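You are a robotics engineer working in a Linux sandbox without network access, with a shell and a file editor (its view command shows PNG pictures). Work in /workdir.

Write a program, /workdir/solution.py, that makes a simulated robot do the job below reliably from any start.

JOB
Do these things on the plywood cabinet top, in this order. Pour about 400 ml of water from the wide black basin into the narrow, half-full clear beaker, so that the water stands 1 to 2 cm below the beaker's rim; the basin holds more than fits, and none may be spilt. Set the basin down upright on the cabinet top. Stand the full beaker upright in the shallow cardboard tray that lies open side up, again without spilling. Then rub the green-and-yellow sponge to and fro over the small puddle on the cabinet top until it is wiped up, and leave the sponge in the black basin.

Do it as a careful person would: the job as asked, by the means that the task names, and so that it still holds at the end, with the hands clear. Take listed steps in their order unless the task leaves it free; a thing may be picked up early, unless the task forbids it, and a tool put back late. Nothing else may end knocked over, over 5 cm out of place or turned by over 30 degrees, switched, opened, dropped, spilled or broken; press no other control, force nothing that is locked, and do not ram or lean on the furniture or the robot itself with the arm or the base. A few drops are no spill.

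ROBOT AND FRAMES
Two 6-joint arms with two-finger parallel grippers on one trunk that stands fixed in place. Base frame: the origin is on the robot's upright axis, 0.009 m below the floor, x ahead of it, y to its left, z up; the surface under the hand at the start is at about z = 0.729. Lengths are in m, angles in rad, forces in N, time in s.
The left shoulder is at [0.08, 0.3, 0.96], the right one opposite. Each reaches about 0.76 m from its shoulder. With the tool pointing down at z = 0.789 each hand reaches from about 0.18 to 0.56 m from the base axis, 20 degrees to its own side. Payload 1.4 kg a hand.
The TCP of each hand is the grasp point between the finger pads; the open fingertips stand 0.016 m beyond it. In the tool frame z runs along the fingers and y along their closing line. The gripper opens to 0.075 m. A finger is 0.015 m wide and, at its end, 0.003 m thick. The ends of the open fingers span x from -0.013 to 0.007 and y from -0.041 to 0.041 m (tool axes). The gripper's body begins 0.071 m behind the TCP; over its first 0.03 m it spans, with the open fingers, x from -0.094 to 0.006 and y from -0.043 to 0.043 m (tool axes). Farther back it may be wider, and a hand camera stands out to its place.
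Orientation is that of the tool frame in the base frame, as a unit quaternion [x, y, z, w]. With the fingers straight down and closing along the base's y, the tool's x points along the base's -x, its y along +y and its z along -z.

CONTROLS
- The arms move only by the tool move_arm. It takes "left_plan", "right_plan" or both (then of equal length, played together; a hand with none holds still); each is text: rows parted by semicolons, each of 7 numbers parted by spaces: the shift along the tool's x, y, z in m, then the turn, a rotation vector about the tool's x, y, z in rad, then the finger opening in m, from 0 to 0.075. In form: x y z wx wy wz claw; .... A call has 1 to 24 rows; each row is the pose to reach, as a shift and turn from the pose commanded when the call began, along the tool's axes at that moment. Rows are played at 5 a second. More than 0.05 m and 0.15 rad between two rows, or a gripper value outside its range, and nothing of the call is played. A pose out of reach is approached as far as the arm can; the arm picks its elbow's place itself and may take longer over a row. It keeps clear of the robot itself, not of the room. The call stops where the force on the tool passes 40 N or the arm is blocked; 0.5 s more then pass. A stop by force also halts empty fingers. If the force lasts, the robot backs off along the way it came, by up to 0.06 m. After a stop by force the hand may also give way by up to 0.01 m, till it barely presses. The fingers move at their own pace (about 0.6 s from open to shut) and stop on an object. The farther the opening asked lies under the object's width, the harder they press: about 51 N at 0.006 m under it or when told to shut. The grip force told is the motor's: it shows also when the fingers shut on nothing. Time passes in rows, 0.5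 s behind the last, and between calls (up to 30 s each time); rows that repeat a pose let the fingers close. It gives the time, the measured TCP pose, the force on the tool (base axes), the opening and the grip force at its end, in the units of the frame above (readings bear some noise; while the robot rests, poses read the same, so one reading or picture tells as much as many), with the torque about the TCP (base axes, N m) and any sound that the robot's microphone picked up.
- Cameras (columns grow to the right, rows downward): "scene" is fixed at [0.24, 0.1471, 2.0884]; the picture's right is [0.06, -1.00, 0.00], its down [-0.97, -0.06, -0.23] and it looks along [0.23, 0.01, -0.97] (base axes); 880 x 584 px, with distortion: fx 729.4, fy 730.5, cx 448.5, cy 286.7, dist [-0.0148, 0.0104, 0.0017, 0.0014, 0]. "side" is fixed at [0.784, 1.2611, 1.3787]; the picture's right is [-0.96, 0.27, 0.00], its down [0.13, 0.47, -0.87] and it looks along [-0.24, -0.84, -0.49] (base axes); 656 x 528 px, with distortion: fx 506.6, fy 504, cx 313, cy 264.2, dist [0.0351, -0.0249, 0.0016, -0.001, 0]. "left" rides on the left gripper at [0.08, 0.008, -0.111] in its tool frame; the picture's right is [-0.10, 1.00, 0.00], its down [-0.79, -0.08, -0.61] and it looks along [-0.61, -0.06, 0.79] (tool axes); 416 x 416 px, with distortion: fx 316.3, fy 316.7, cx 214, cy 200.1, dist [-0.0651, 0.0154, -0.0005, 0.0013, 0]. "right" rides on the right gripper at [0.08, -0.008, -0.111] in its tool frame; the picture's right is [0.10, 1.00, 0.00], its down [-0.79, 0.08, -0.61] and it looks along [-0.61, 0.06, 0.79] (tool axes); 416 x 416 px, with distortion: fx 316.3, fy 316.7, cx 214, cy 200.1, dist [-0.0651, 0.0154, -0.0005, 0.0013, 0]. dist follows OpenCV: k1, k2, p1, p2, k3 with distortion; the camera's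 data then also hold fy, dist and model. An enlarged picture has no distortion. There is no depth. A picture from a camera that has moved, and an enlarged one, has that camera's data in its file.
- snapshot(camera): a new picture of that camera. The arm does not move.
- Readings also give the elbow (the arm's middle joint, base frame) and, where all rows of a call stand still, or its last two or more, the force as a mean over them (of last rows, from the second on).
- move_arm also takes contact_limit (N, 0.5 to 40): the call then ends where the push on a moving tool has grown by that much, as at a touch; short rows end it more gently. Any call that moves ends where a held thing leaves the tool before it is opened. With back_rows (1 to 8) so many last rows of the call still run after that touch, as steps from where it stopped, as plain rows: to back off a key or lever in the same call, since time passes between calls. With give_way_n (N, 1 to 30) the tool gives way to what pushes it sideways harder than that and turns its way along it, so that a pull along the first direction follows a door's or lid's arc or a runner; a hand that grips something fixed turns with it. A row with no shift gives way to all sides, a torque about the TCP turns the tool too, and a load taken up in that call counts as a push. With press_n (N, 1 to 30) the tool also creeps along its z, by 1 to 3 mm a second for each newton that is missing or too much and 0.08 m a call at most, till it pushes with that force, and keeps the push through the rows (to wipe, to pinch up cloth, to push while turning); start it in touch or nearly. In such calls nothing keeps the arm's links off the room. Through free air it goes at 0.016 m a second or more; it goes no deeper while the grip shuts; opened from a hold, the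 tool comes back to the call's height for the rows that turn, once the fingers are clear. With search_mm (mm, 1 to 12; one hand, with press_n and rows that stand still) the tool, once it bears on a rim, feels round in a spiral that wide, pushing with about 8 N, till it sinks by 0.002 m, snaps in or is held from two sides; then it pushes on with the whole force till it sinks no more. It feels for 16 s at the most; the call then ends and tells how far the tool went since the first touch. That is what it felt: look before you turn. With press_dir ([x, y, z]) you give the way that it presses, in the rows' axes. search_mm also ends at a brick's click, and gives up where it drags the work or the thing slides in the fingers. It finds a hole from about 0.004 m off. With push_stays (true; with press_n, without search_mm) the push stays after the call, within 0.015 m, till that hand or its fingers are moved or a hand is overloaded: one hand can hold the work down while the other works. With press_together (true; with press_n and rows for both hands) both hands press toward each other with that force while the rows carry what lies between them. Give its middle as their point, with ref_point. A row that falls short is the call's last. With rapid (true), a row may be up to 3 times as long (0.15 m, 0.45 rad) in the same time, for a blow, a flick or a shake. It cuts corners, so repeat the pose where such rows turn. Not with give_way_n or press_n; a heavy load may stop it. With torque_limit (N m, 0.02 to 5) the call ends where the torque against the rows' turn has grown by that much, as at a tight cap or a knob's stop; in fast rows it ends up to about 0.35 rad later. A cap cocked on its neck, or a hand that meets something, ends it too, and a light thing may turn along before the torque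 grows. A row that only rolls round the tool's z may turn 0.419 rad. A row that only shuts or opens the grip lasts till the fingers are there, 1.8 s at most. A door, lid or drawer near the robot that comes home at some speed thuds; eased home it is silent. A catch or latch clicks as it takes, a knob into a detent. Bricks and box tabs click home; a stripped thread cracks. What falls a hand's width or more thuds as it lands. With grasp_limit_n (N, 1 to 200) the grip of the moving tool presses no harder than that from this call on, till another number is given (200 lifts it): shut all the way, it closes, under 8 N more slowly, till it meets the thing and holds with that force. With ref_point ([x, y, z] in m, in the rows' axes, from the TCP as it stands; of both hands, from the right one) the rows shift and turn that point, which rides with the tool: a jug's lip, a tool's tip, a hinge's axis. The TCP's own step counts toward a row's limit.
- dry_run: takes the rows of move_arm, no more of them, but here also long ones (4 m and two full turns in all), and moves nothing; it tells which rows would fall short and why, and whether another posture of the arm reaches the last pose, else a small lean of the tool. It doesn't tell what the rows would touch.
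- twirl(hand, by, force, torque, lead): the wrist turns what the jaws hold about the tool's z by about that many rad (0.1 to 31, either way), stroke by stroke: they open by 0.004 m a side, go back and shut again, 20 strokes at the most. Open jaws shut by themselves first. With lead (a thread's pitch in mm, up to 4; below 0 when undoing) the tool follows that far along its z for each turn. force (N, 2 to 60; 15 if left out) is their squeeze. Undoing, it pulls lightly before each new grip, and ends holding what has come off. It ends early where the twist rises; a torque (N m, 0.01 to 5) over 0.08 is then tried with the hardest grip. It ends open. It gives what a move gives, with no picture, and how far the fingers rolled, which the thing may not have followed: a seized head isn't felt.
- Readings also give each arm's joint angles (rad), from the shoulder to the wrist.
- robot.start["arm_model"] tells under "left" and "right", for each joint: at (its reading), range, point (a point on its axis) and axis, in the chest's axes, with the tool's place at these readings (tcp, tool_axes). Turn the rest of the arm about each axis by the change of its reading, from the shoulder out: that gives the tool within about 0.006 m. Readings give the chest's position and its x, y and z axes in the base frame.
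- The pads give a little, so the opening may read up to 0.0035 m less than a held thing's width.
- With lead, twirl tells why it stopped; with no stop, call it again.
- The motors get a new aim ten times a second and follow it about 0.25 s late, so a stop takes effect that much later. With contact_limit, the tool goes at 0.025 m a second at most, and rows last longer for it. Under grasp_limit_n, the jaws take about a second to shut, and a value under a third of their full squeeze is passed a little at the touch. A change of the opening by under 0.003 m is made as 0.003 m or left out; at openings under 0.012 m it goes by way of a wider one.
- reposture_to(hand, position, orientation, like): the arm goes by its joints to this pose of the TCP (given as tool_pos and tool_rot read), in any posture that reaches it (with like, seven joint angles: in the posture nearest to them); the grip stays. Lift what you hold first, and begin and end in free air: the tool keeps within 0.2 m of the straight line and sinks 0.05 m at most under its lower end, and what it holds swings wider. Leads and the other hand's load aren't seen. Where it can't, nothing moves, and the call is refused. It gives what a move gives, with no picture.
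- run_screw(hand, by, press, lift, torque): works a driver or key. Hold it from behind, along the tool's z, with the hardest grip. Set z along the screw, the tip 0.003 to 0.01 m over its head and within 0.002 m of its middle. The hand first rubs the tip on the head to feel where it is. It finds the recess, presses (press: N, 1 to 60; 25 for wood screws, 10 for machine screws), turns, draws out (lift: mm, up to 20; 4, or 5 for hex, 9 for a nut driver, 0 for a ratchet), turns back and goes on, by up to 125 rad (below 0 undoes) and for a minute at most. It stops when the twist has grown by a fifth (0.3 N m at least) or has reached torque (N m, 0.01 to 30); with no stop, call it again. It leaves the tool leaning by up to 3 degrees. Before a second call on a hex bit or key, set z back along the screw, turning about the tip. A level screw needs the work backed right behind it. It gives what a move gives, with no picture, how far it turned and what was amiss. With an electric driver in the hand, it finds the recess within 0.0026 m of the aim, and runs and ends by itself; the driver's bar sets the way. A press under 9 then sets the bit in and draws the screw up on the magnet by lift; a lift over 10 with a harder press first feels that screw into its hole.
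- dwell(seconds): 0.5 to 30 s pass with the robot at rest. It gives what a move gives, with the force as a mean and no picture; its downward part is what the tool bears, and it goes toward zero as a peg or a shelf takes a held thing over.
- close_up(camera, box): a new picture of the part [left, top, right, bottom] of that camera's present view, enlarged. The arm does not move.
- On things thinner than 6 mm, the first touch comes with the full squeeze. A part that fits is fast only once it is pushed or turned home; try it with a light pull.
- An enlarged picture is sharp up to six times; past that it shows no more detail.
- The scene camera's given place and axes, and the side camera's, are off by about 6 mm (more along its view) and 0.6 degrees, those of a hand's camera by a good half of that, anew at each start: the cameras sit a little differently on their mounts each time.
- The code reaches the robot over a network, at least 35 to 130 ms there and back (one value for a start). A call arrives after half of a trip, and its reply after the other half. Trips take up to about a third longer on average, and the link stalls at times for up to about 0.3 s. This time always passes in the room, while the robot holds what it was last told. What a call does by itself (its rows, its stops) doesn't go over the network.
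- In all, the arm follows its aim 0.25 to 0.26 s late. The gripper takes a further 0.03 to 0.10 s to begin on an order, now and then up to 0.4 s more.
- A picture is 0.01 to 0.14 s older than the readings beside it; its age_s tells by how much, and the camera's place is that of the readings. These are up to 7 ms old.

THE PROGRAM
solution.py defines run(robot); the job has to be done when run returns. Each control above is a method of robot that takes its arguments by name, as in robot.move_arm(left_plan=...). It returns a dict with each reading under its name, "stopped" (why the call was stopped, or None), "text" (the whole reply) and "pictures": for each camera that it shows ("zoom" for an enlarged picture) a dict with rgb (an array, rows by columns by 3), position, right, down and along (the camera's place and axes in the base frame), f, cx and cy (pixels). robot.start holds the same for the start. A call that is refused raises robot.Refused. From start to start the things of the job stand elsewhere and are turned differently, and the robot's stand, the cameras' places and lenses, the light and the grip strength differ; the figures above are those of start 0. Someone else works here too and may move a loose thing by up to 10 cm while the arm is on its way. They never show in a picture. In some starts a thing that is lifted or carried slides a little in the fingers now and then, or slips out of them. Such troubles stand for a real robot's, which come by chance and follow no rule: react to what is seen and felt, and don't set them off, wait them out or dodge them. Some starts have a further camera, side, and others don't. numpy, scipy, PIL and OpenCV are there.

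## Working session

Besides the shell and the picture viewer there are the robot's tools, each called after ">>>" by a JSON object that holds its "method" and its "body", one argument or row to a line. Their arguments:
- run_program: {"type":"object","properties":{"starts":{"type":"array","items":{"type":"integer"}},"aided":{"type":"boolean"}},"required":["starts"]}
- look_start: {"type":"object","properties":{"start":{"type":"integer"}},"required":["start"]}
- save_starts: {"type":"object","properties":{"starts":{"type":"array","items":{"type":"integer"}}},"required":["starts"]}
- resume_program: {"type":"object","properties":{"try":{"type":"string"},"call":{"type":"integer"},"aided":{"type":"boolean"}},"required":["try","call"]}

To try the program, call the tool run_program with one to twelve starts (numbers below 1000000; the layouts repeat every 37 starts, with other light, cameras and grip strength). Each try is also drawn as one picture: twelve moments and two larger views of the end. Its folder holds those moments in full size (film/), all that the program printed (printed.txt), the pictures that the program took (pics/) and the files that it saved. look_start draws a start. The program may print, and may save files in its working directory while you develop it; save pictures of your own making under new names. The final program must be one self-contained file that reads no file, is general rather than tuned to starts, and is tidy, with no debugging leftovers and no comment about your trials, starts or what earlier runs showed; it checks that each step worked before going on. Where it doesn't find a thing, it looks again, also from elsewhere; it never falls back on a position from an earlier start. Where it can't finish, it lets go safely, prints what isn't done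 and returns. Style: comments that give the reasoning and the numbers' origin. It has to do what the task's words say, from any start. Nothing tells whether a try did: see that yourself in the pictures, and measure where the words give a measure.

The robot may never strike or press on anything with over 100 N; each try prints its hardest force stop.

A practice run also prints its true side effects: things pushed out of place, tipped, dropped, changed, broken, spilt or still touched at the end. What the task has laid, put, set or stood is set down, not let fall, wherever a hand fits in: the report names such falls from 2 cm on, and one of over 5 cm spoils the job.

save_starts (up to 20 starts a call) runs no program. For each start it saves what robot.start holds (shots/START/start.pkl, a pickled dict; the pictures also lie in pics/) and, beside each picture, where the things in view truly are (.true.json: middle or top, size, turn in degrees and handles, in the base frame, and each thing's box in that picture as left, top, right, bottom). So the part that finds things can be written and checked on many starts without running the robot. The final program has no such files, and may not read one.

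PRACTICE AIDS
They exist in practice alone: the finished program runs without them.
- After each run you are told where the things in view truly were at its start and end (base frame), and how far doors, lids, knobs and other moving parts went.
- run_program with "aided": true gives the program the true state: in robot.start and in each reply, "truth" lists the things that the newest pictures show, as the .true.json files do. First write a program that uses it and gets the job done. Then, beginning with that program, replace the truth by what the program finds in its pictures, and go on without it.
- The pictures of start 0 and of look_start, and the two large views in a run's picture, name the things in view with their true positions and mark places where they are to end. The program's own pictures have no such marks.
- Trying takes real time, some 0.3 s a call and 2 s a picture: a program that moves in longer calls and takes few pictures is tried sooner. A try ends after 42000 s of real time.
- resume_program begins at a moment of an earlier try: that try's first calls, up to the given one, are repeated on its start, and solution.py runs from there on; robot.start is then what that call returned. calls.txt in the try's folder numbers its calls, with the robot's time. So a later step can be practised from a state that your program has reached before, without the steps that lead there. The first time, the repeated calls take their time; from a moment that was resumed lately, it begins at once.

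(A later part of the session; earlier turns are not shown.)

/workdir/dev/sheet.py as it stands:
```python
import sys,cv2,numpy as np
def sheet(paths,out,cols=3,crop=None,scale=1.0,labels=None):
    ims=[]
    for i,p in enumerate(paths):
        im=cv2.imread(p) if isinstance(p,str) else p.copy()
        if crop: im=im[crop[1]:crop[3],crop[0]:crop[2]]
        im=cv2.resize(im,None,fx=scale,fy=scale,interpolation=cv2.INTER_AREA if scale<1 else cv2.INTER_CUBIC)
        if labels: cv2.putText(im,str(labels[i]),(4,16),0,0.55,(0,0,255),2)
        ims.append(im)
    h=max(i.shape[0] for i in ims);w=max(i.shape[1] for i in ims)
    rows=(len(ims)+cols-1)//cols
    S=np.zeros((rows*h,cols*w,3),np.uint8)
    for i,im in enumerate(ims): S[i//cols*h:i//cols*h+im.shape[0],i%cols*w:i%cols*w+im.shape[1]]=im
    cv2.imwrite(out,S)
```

View /workdir/dev/sh0.png

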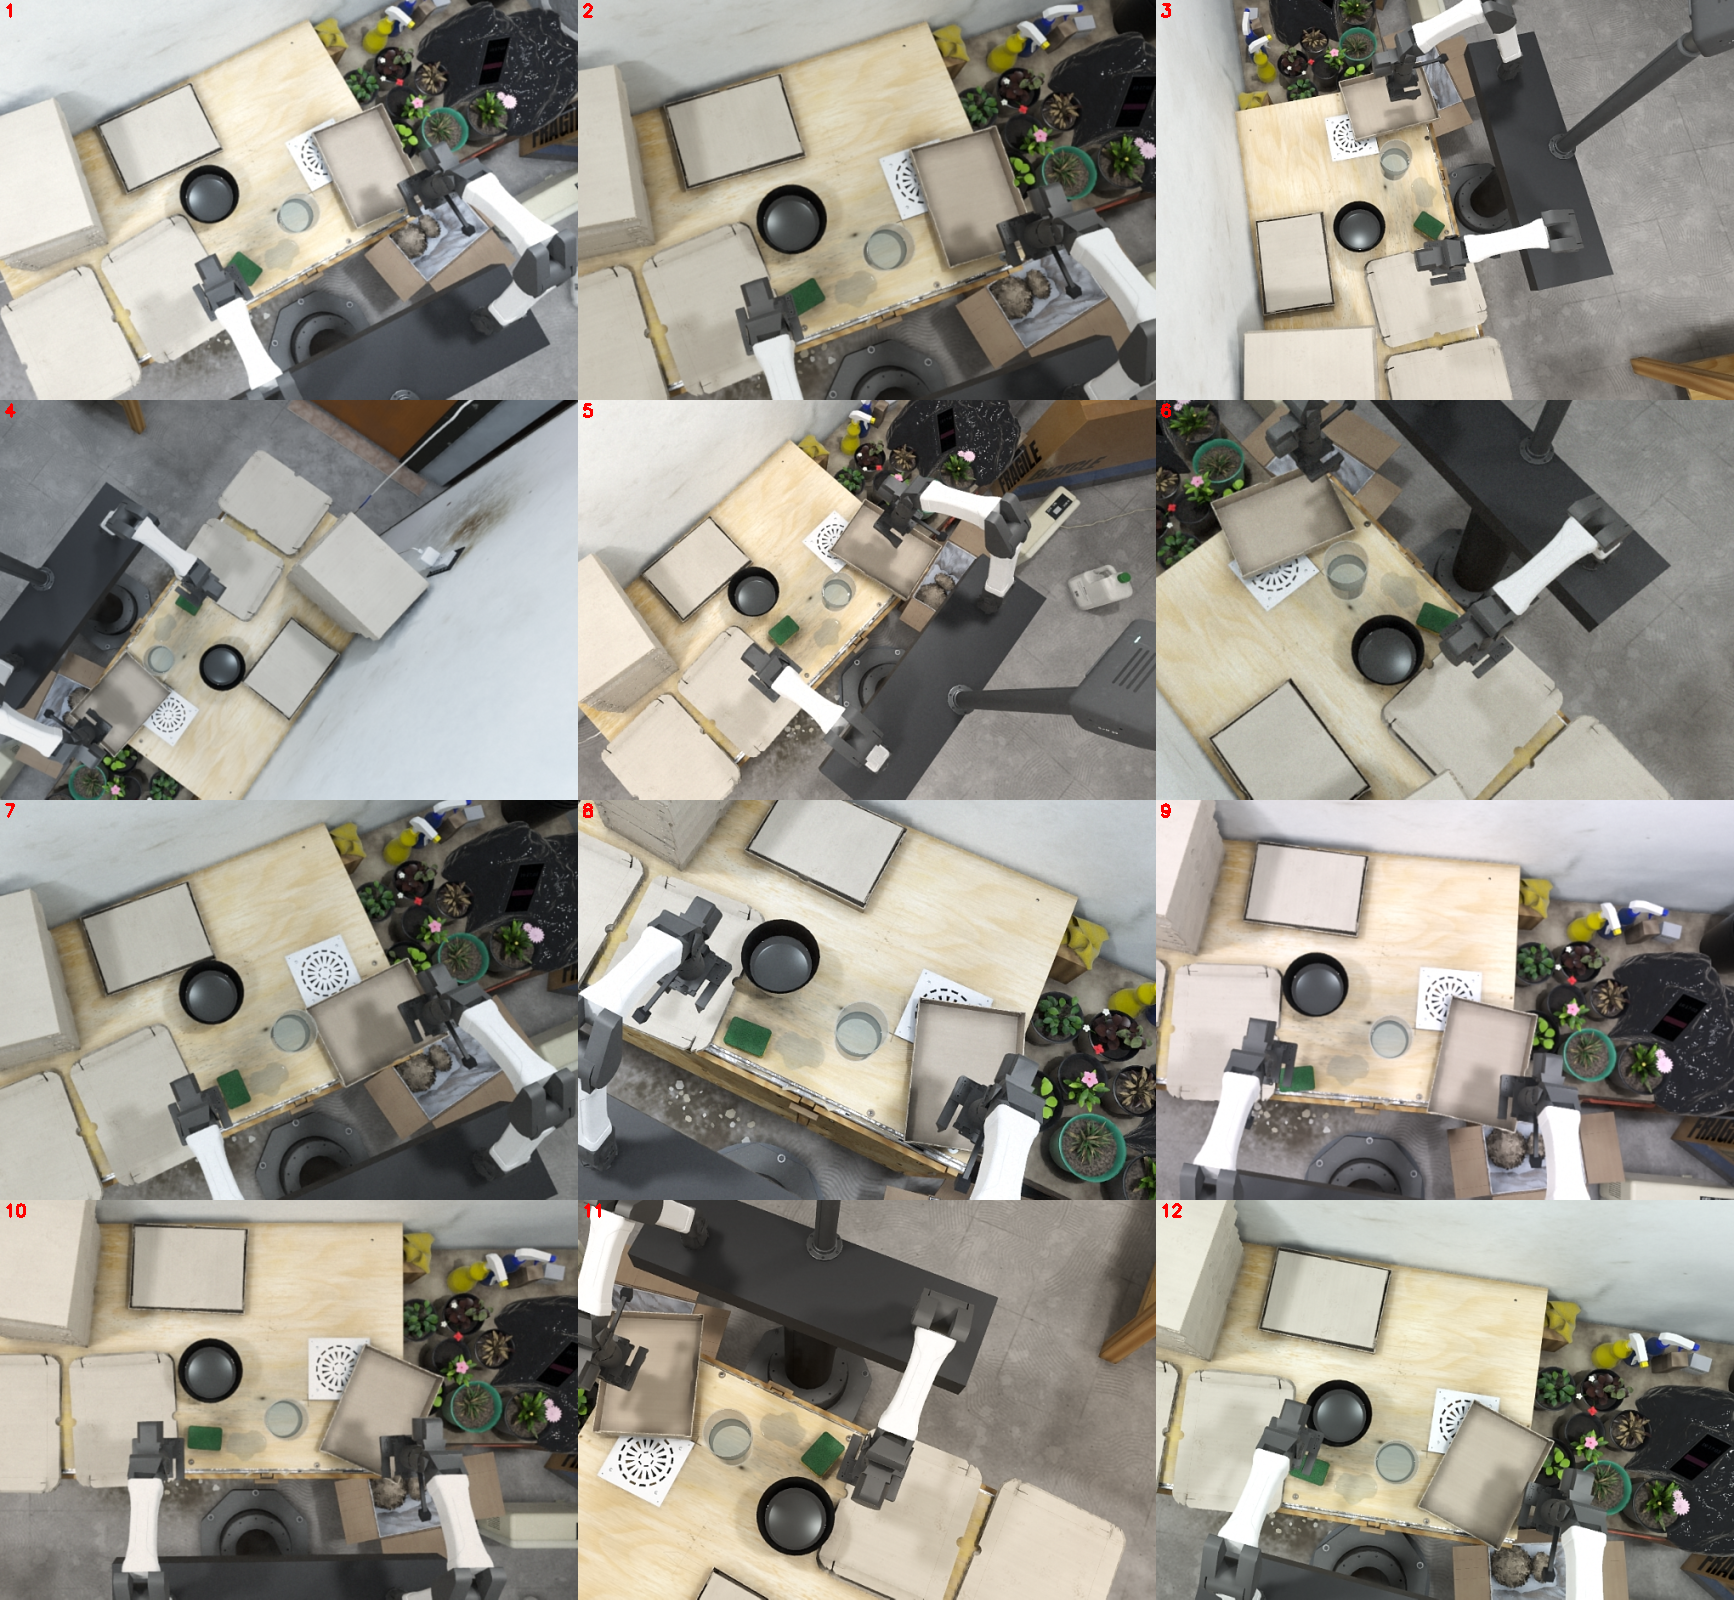

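View /workdir/dev/sh1.png

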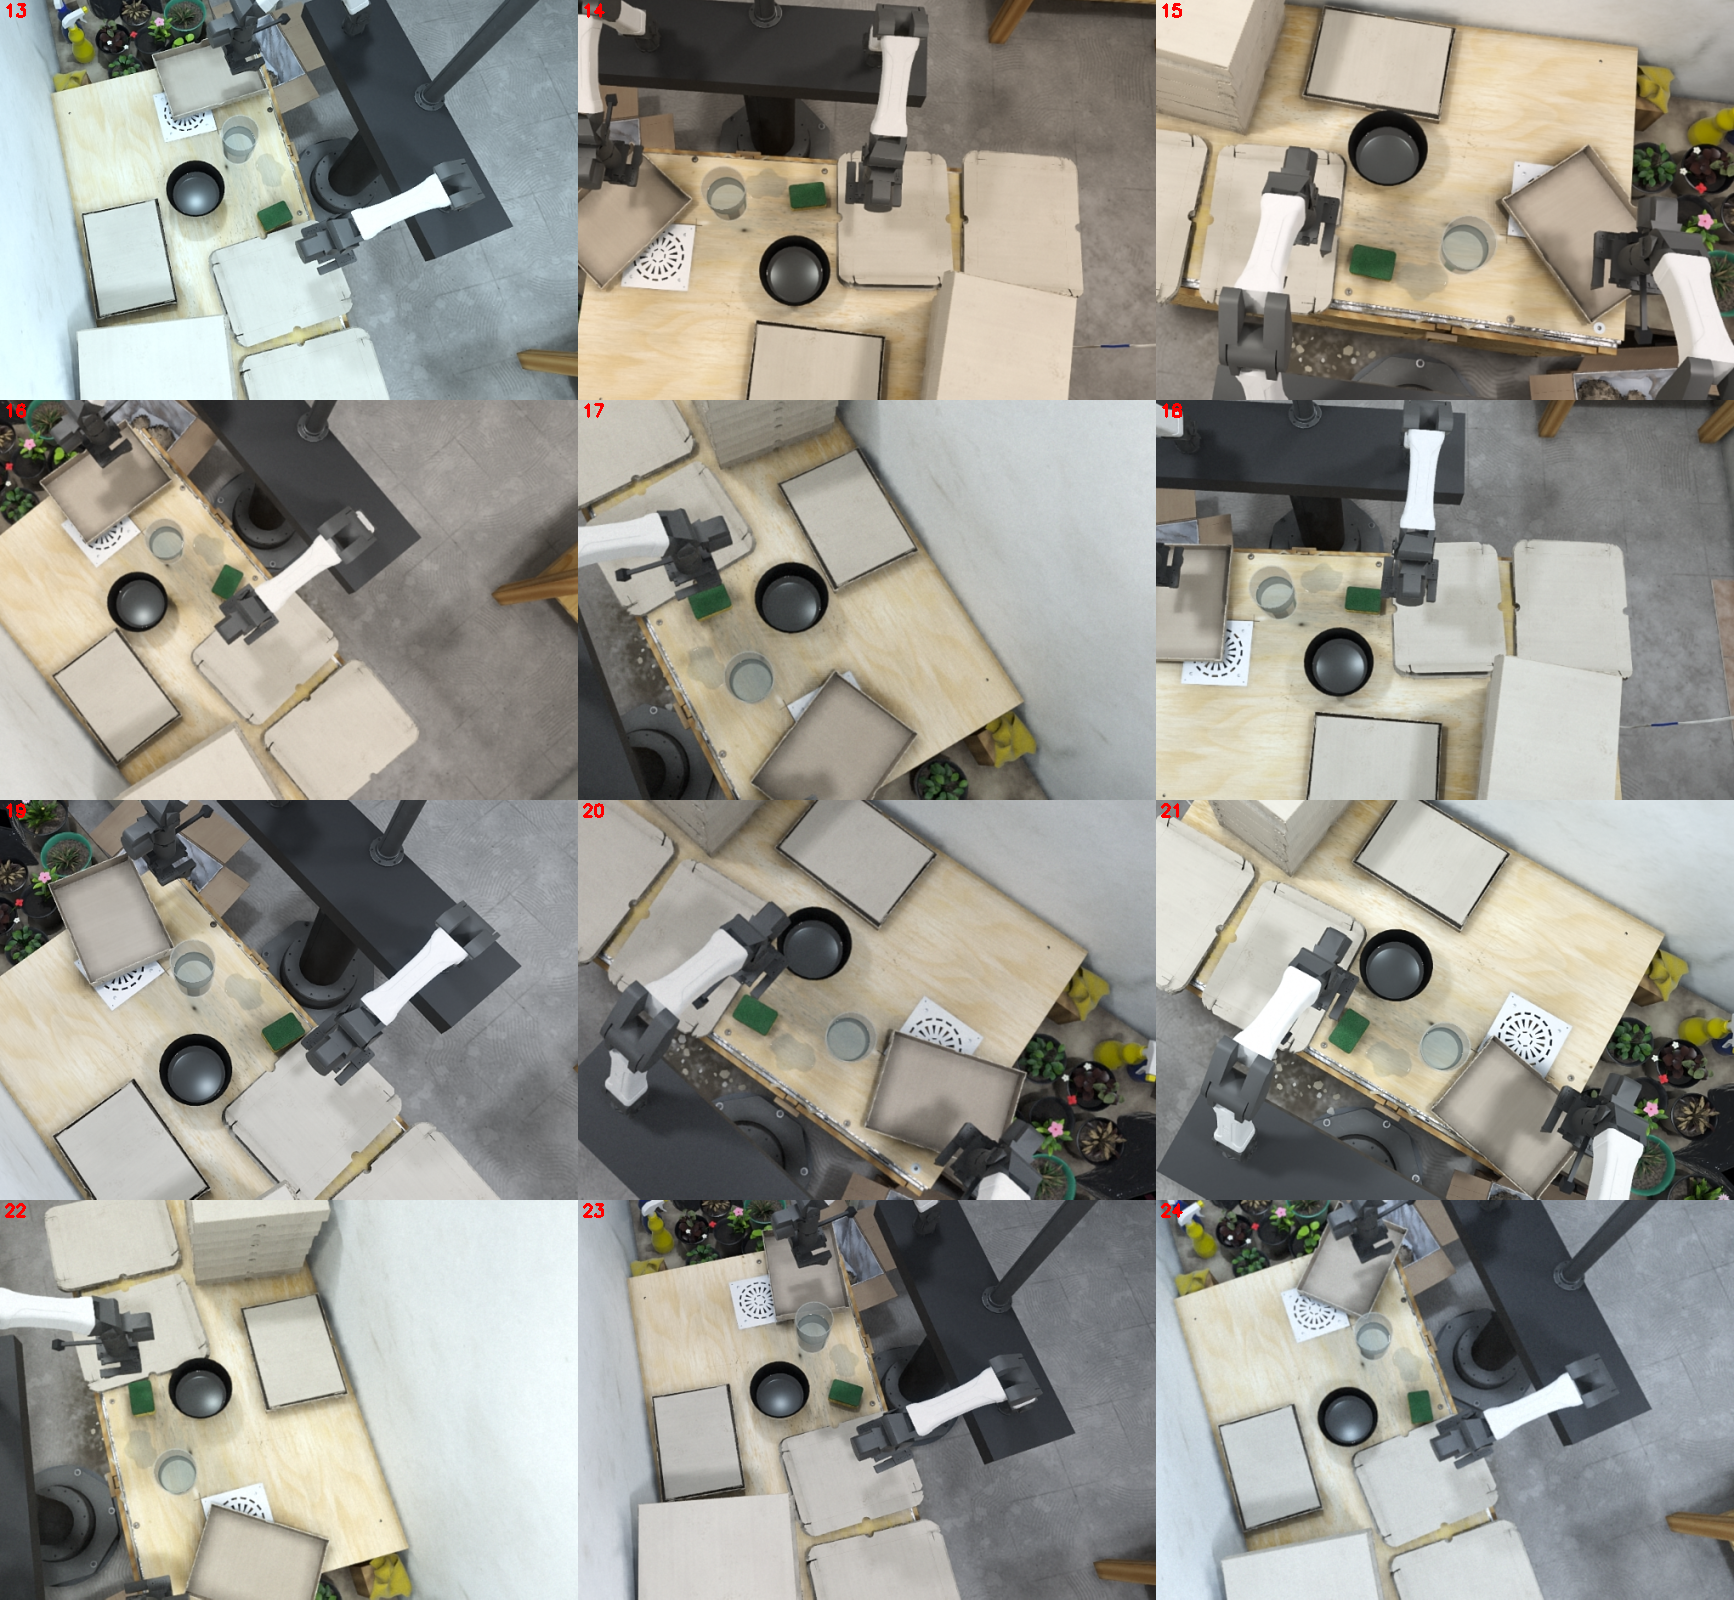

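View /workdir/dev/sh2.png

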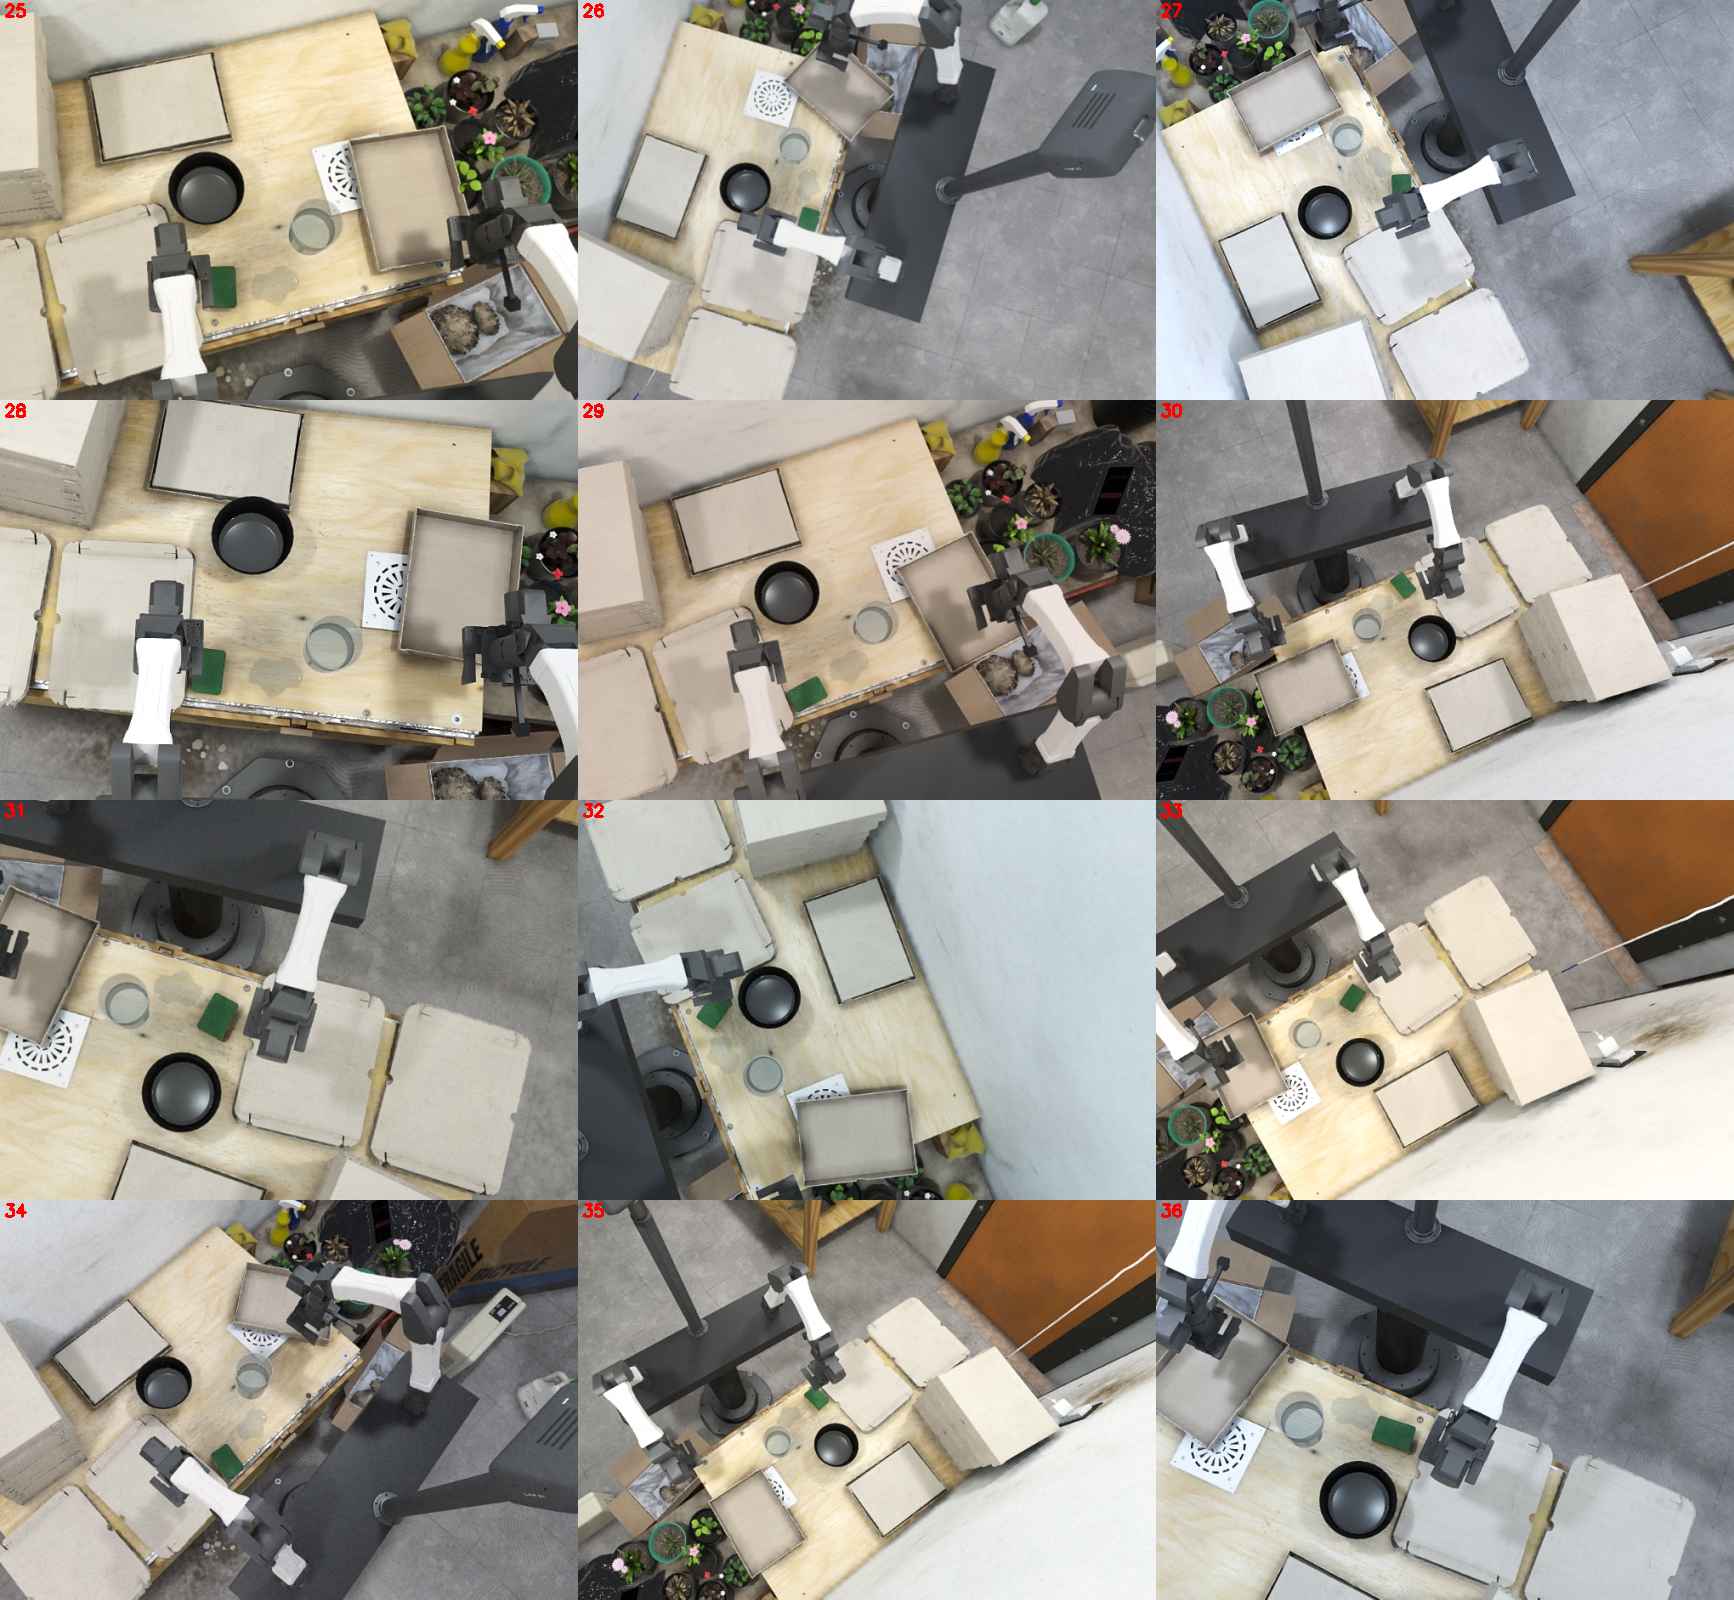

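```bash
cd /workdir/dev && python3 -c "
from sheet import *
import pickle
r=list(range(1,21))
sheet([f'../shots/{s}/pics/000_side.png' for s in r],f'sh0.png',5,None,0.55,r)
for s in range(40):
    st=pickle.load(open(f'../shots/{s}/start.pkl','rb'))
    p=st['pictures']
    print(s,p['scene']['position'],p['scene']['f'],p['scene']['rgb'].shape[:2],p['side']['position'],p['side']['f'],p['side']['rgb'].shape[:2],p['left']['f'],p['left']['rgb'].shape[:2], st['left_tool_pos'])
"
```

```text
0 [0.24   0.1471 2.0884] 729.4 (584, 880) [0.784  1.2611 1.3787] 506.6 (528, 656) 316.3 (416, 416) [0.3986, 0.3002, 0.8859]
1 [0.4882 0.3092 2.1494] 552.1 (584, 880) [ 0.015  -0.7464  1.2286] 530.8 (528, 656) 316.3 (416, 416) [0.397, 0.2965, 0.8851]
2 [0.4562 0.2578 2.1374] 643.7 (584, 880) [0.067  1.2151 1.2312] 503.0 (528, 656) 316.3 (416, 416) [0.3967, 0.2995, 0.8842]
3 [0.6731 0.3586 2.1288] 476.2 (584, 880) [-0.0773  1.1209  1.1593] 726.0 (528, 656) 316.3 (416, 416) [0.3981, 0.299, 0.8853]
4 [0.6122 0.1475 2.1467] 422.1 (584, 880) [-0.0632  1.1199  1.4016] 467.2 (528, 656) 316.3 (416, 416) [0.3983, 0.3009, 0.8858]
5 [0.3575 0.3131 2.0949] 472.5 (584, 880) [-0.0587  1.485   1.3306] 726.0 (528, 656) 316.3 (416, 416) [0.3954, 0.2993, 0.8881]
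6 [0.8187 0.4315 2.1105] 670.8 (584, 880) [0.5655 1.3434 1.2426] 560.4 (528, 656) 316.3 (416, 416) [0.398, 0.3005, 0.8856]
7 [0.5165 0.2483 2.1508] 607.3 (584, 880) [-0.1341  1.0911  1.2429] 535.6 (528, 656) 316.3 (416, 416) [0.3976, 0.3011, 0.8846]
8 [ 0.2085 -0.055   2.0561] 709.7 (584, 880) [-0.1195  1.4532  1.4749] 678.9 (528, 656) 316.3 (416, 416) [0.3989, 0.3007, 0.8858]
9 [0.4067 0.0715 2.1338] 606.5 (584, 880) [-0.4707  1.2432  1.504 ] 726.0 (528, 656) 316.3 (416, 416) [0.4, 0.2971, 0.8946]
10 [0.5422 0.1686 2.1357] 588.3 (584, 880) [0.8752 1.5614 1.5809] 712.6 (528, 656) 316.3 (416, 416) [0.3967, 0.2978, 0.8849]
11 [0.7252 0.2486 2.1318] 698.1 (584, 880) [0.0688 1.2104 1.2356] 484.6 (528, 656) 316.3 (416, 416) [0.3979, 0.3004, 0.886]
12 [0.4371 0.1168 2.1194] 614.5 (584, 880) [-0.1057  1.5777  1.4468] 678.0 (528, 656) 316.3 (416, 416) [0.3949, 0.2992, 0.8856]
13 [0.7942 0.372  2.1057] 544.6 (584, 880) [0.682  1.2734 1.17  ] 726.0 (528, 656) 316.3 (416, 416) [0.3986, 0.2986, 0.8845]
14 [0.8503 0.1525 2.1227] 640.0 (584, 880) [0.1789 1.5545 1.411 ] 679.3 (528, 656) 316.3 (416, 416) [0.3971, 0.2994, 0.8848]
15 [0.2066 0.1322 2.0646] 721.5 (584, 880) [-0.1734  1.0074  1.255 ] 541.8 (528, 656) 316.3 (416, 416) [0.3984, 0.2994, 0.8855]
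16 [0.5856 0.3027 2.1499] 561.9 (584, 880) [0.1677 1.2662 1.3448] 482.6 (528, 656) 316.3 (416, 416) [0.3974, 0.2974, 0.8842]
17 [ 0.4765 -0.1429  2.0581] 644.2 (584, 880) [-0.0985  1.1719  1.2737] 495.0 (528, 656) 316.3 (416, 416) [0.3992, 0.2993, 0.8844]
18 [0.8437 0.2214 2.1048] 628.5 (584, 880) [-0.2794  1.3654  1.4902] 716.6 (528, 656) 316.3 (416, 416) [0.3949, 0.2998, 0.8873]
19 [0.8139 0.346  2.1197] 657.4 (584, 880) [0.5427 1.2888 1.1857] 726.0 (528, 656) 316.3 (416, 416) [0.393, 0.303, 0.8883]
20 [0.3005 0.0805 2.0968] 677.0 (584, 880) [-0.3867  1.2888  1.5743] 642.5 (528, 656) 316.3 (416, 416) [0.3967, 0.2975, 0.8851]
21 [0.2975 0.1203 2.1122] 670.3 (584, 880) [0.0587 1.2335 1.3151] 476.5 (528, 656) 316.3 (416, 416) [0.3967, 0.298, 0.8853]
22 [ 0.5792 -0.2015  2.0661] 581.7 (584, 880) [-0.121   1.1045  1.1963] 534.9 (528, 656) 316.3 (416, 416) [0.3977, 0.2998, 0.8851]
23 [0.7502 0.4658 2.0809] 547.1 (584, 880) [0.1004 1.1573 1.1431] 726.0 (528, 656) 316.3 (416, 416) [0.3996, 0.3012, 0.8855]
24 [0.7046 0.3146 2.1231] 550.7 (584, 880) [-0.0465  1.0306  1.221 ] 560.9 (528, 656) 316.3 (416, 416) [0.3984, 0.3004, 0.8846]
25 [0.2759 0.2631 2.1093] 698.0 (584, 880) [-0.1839  1.5337  1.247 ] 726.0 (528, 656) 316.3 (416, 416) [0.3966, 0.3032, 0.8853]
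26 [0.3856 0.3109 2.1354] 472.4 (584, 880) [0.1379 1.2939 1.2637] 489.3 (528, 656) 316.3 (416, 416) [0.398, 0.3018, 0.8854]
27 [0.5869 0.3856 2.163 ] 512.6 (584, 880) [ 0.1342 -0.8218  1.2527] 612.0 (528, 656) 316.3 (416, 416) [0.3971, 0.3006, 0.8857]
28 [0.2686 0.2051 2.1093] 754.5 (584, 880) [-0.2028  1.0478  1.1771] 726.0 (528, 656) 316.3 (416, 416) [0.3969, 0.2998, 0.885]
29 [0.3623 0.2363 2.1643] 606.2 (584, 880) [-0.0019  1.5429  1.5701] 671.2 (528, 656) 316.3 (416, 416) [0.3974, 0.2995, 0.8854]
30 [ 0.7877 -0.0684  2.0759] 425.2 (584, 880) [-0.2469  1.4797  1.4265] 675.8 (528, 656) 316.3 (416, 416) [0.3965, 0.3011, 0.8853]
31 [0.6715 0.2066 2.1362] 724.0 (584, 880) [0.1011 1.2453 1.1608] 549.5 (528, 656) 316.3 (416, 416) [0.3976, 0.2997, 0.8857]
32 [0.5822 0.0711 2.1282] 566.2 (584, 880) [-0.2396  1.3864  1.5701] 642.2 (528, 656) 316.3 (416, 416) [0.3978, 0.2986, 0.8855]
33 [0.6893 0.1112 2.1556] 441.4 (584, 880) [-0.1245  1.0675  1.1961] 726.0 (528, 656) 316.3 (416, 416) [0.3969, 0.2995, 0.8853]
34 [0.2629 0.3746 2.0728] 517.0 (584, 880) [-0.0357  1.0302  1.3463] 528.0 (528, 656) 316.3 (416, 416) [0.3962, 0.2974, 0.8852]
35 [ 0.8103 -0.0769  2.0811] 392.1 (584, 880) [0.3184 1.4388 1.1454] 726.0 (528, 656) 316.3 (416, 416) [0.3927, 0.2983, 0.893]
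36 [0.7424 0.2478 2.1385] 704.7 (584, 880) [0.1332 1.2388 1.2452] 497.2 (528, 656) 316.3 (416, 416) [0.3968, 0.2976, 0.8855]
37 [0.4468 0.1325 2.1311] 639.3 (584, 880) [ 0.0988 -0.5074  1.7791] 584.0 (528, 656) 316.3 (416, 416) [0.399, 0.3017, 0.8862]
38 [0.925  0.3434 2.1125] 700.8 (584, 880) [-0.128   1.0499  1.3604] 504.2 (528, 656) 316.3 (416, 416) [0.3969, 0.303, 0.8849]
39 [0.3729 0.3281 2.1079] 451.8 (584, 880) [0.5971 1.3707 1.2   ] 726.0 (528, 656) 316.3 (416, 416) [0.397, 0.2972, 0.885]
```

View /workdir/dev/sh0.png

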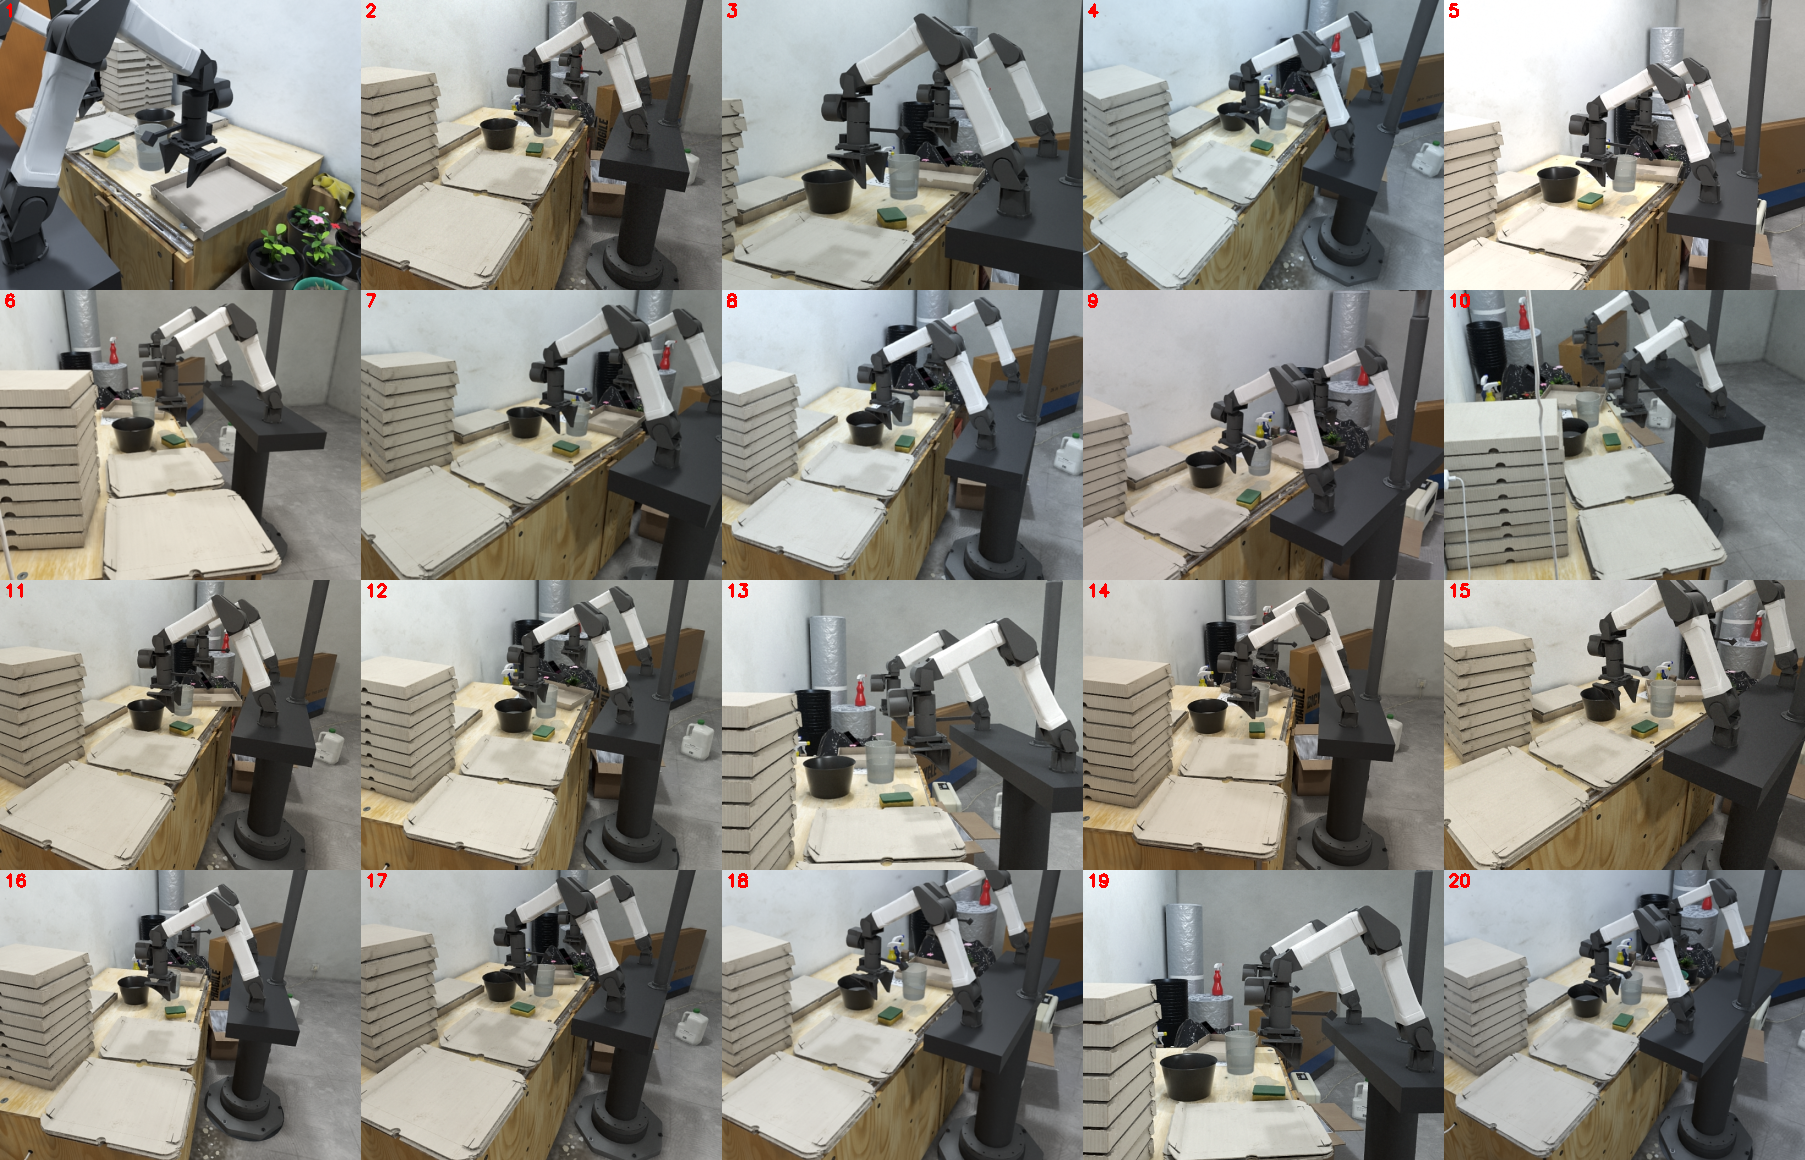

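```bash
cd /workdir && cat > solution.py <<'E'
import numpy as np, pickle, json
def run(robot):
    s=robot.start
    print([k for k in s])
    print(json.dumps(s['truth'])[:1500])
    print([a for a in dir(robot) if not a.startswith('_')])
    for cam,box in [('side',[130,250,330,400]),('side',[310,200,450,360])]:
        r=robot.close_up(camera=cam,box=box)
        print(r['text']); print({k:(v.shape if k=='rgb' else v) for k,v in r['pictures']['zoom'].items()})
    r=robot.close_up(camera='scene',box=[380,120,560,290])
    r=robot.move_arm(left_plan='0 0 -0.03 0 0 0 0.075; 0 0 -0.06 0 0 0 0.075')
    print(r['text']); print(list(r['pictures']))
    r=robot.dry_run(left_plan='-0.4 0 0 0 0 0 0.075')
    print(r)
    r=robot.dwell(seconds=0.5)
    print(r['text'], r.get('truth'))
E
```

```text
(no output)
```

>>> {"method": "run_program", "body": {
  "starts": [13],
  "aided": true
}}

```text
start 13: the program ran to its end; ended at 2 s after 6 calls; force stops 0; side effects: sponge was laid on the spill, not wiped over it; picture: runs/003_start13/film.png
truly, at the start (base frame, m): black plastic basin middle [0.696, -0.006, 0.768], turned -109.0 degrees; milky plastic beaker middle [0.516, -0.105, 0.785], turned -97.0 degrees; plywood cabinet top top [0.746, 0.129, 0.715], turned -97.0 degrees; hollow top [0.505, -0.38, 0.719], turned 87.0 degrees; sponge middle [0.498, 0.142, 0.731]; far right corner tab middle [0.35, -0.268, 0.736], turned to 89.2 degrees (shut 92.0, open 0.0); near end wall middle [0.392, 0.34, 0.725], turned to -8.5 degrees (shut 90.0, open 0.0); near end wall middle [0.392, 0.338, 0.72], turned to 0.0 degrees (shut 90.0, open 0.0); far end wall middle [0.347, -0.371, 0.735], turned to 89.2 degrees (shut 90.0, open 0.0); near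 end wall middle [0.392, 0.338, 0.718], turned to 0.0 degrees (shut 90.0, open 0.0); near end wall middle [0.39, 0.342, 0.716], turned to 0.0 degrees (shut 90.0, open 0.0); near left corner tab middle [0.387, 0.214, 0.725], turned to 0.0 degrees (shut 92.0, open 0.0); near left corner tab middle [0.388, 0.212, 0.72], turned to -0.0 degrees (shut 92.0, open 0.0); near left corner tab middle [0.386, 0.212, 0.718], turned to -0.0 degrees (shut 92.0, open 0.0); near left corner tab middle [0.384, 0.216, 0.716], turned to 0.0 degrees (shut 92.0, open 0.0); right side wall middle [0.512, -0.264, 0.737], turned to 82.4 degrees (shut 90.0, open 0.0)
truly, at the end (base frame, m): black plastic basin middle [0.696, -0.006, 0.768], turned -109.0 degrees; milky plastic beaker middle [0.516, -0.105, 0.785], turned -97.0 degrees; plywood cabinet top top [0.746, 0.129, 0.715], turned -97.0 degrees; hollow top [0.505, -0.38, 0.719], turned 87.0 degrees; sponge middle [0.498, 0.142, 0.731]; far right corner tab middle [0.35, -0.268, 0.736], turned to 89.2 degrees (shut 92.0, open 0.0); far end wall middle [0.347, -0.371, 0.735], turned to 89.2 degrees (shut 90.0, open 0.0); right side wall middle [0.512, -0.264, 0.737], turned to 82.4 degrees (shut 90.0, open 0.0); upturned empty lid middle [0.505, -0.38, 0.717], turned 87.0 degrees; near end wall middle [0.392, 0.34, 0.725], turned to -8.5 degrees (shut 90.0, open 0.0); near end wall middle [0.392, 0.338, 0.72], turned to 0.0 degrees (shut 90.0, open 0.0); near end wall middle [0.392, 0.338, 0.718], turned to 0.0 degrees (shut 90.0, open 0.0); near end wall middle [0.39, 0.342, 0.716], turned to 0.0 degrees (shut 90.0, open 0.0); near left corner tab middle [0.387, 0.214, 0.725], turned to 0.0 degrees (shut 92.0, open 0.0); near left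 corner tab middle [0.388, 0.212, 0.72], turned to -0.0 degrees (shut 92.0, open 0.0); near left corner tab middle [0.386, 0.212, 0.718], turned to -0.0 degrees (shut 92.0, open 0.0)
truly, parts that move: far right corner tab turns from 92 (shut) to 0 (open) degrees: 89.2 at the start, 89.2 to 89.2 on the way, 89.2 at the end; near end wall turns from 90 (shut) to 0 (open) degrees: -8.5 at the start, -8.5 to -8.5 on the way, -8.5 at the end; near end wall turns from 90 (shut) to 0 (open) degrees: 0 at the start, 0 to 0 on the way, 0 at the end; far end wall turns from 90 (shut) to 0 (open) degrees: 89.2 at the start, 89.2 to 89.2 on the way, 89.2 at the end; near end wall turns from 90 (shut) to 0 (open) degrees: 0 at the start, 0 to 0 on the way, 0 at the end; near end wall turns from 90 (shut) to 0 (open) degrees: 0 at the start, 0 to 0 on the way, 0 at the end; near left corner tab turns from 92 (shut) to 0 (open) degrees: 0 at the start, 0 to 0 on the way, 0 at the end; near left corner tab turns from 92 (shut) to 0 (open) degrees: -0 at the start, -0 to -0 on the way, -0 at the end
: [0.212, 0.3], 'yaw': 87.0}, {'name': 'sponge', 'centre': [0.498, 0.142, 0.731], 'corners': [[0.544, 0.114, 0.732], [0.541, 0.174, 0.718], [0.451, 0.169, 0.718], [0.455, 0.109, 0.718]], 'top_z': 0.747}, {'name': 'far right corner tab', 'centre': [0.35, -0.268, 0.736], 'handles': [[0.35, -0.277, 0.736]], 'moves': 'turns', 'axis': [0.01, 0.11, 0.99], 'pivot': [0.351, -0.255, 0.737], 'now': 89.2, 'shut_open': [92.0, 0.0]}, {'name': 'far end wall', 'centre': [0.347, -0.371, 0.735], 'handles': [[0.347, -0.371, 0.748]], 'moves': 'turns', 'axis': [0.06, 1.0, 0.02], 'pivot': [0.347, -0.371, 0.717], 'now': 89.2, 'shut_open': [90.0, 0.0]}, {'name': 'right side wall', 'centre': [0.512, -0.264, 0.737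], 'handles': [[0.452, -0.259, 0.75]], 'moves': 'turns', 'axis': [1.0, -0.06, 0.0], 'pivot': [0.512, -0.266, 0.72], 'now': 82.4, 'shut_open': [90.0, 0.0]}, {'name': 'upturned empty lid', 'centre': [0.505, -0.38, 0.717], 'size': [0.227, 0.315, 0.002], 'yaw': 87.0, 'tilt': 1, 'foot_top_z': [0.714, 0.721]}, {'name': 'near end wall', 'centre': [0.392, 0.34, 0.725], 'handles': [[0.377, 0.341, 0.728]], 'moves': 'turns', 'axis': [-0.06, -1.0, 0.0], 'pivot': [0.411, 0.339, 0.722], 'now': -8.5, 'shut_open': [90.0, 0.0]}, {'name': 'near end wall', 'centre': [0.392, 0.338, 0.72], 'handles': [[0.377, 0.338, 0.72]], 'moves': 'turns', 'axis': [-0.05, -1.0, 0.0], 'pivot': [0.411, 0.337, 0.72], 'now': 0.0, 'shut_open': [90.0, 0.0]}, {'name': 'near end wall', 'centre': [0.392, 0.338, 0.718], 'handles': [[0.378, 0.339, 0.718]], 'moves': 'turns', 'axis': [-0.07, -1.0, 0.0], 'pivot': [0.412, 0.337, 0.718], 'now': 0.0, 'shut_open': [90.0, 0.0]}, {'name': 'near end wall', 'centre': [0.39, 0.342, 0.716], 'handles': [[0.375, 0.343, 0.716]], 'moves': 'turns', 'axis': [-0.07, -1.0, 0.0], 'pivot': [0.409, 0.34, 0.716], 'now': 0.0, 'shut_open': [90.0, 0.0]}, {'name': 'near left corner tab', 'centre': [0.387, 0.214, 0.725], 'handles': [[0.379, 0.217, 0.725]], 'moves': 'turns', 'axis': [-0.06, -0.99, 0.15], 'pivot': [0.4, 0.212, 0.725], 'now': 0.0, 'shut_open': [92.0, 0.0]}, {'name': 'near left corner tab', 'centre': [0.388, 0.212, 0.72], 'handles': [[0.38, 0.214, 0.72]], 'moves': 'turns', 'axis': [-0.05, -1.0, 0.0], 'pivot': [0.401, 0.209, 0.72], 'now': -0.0, 'shut_open': [92.0, 0.0]}, {'name': 'near left corner tab', 'centre': [0.386, 0.212, 0.718], 'handles': [[0.378, 0.215, 0.718]], 'moves': 'turns', 'axis': [-0.07, -1.0, 0.0], 'pivot': [0.4, 0.209, 0.718], 'now': -0.0, 'shut_open': [92.0, 0.0]}]
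```

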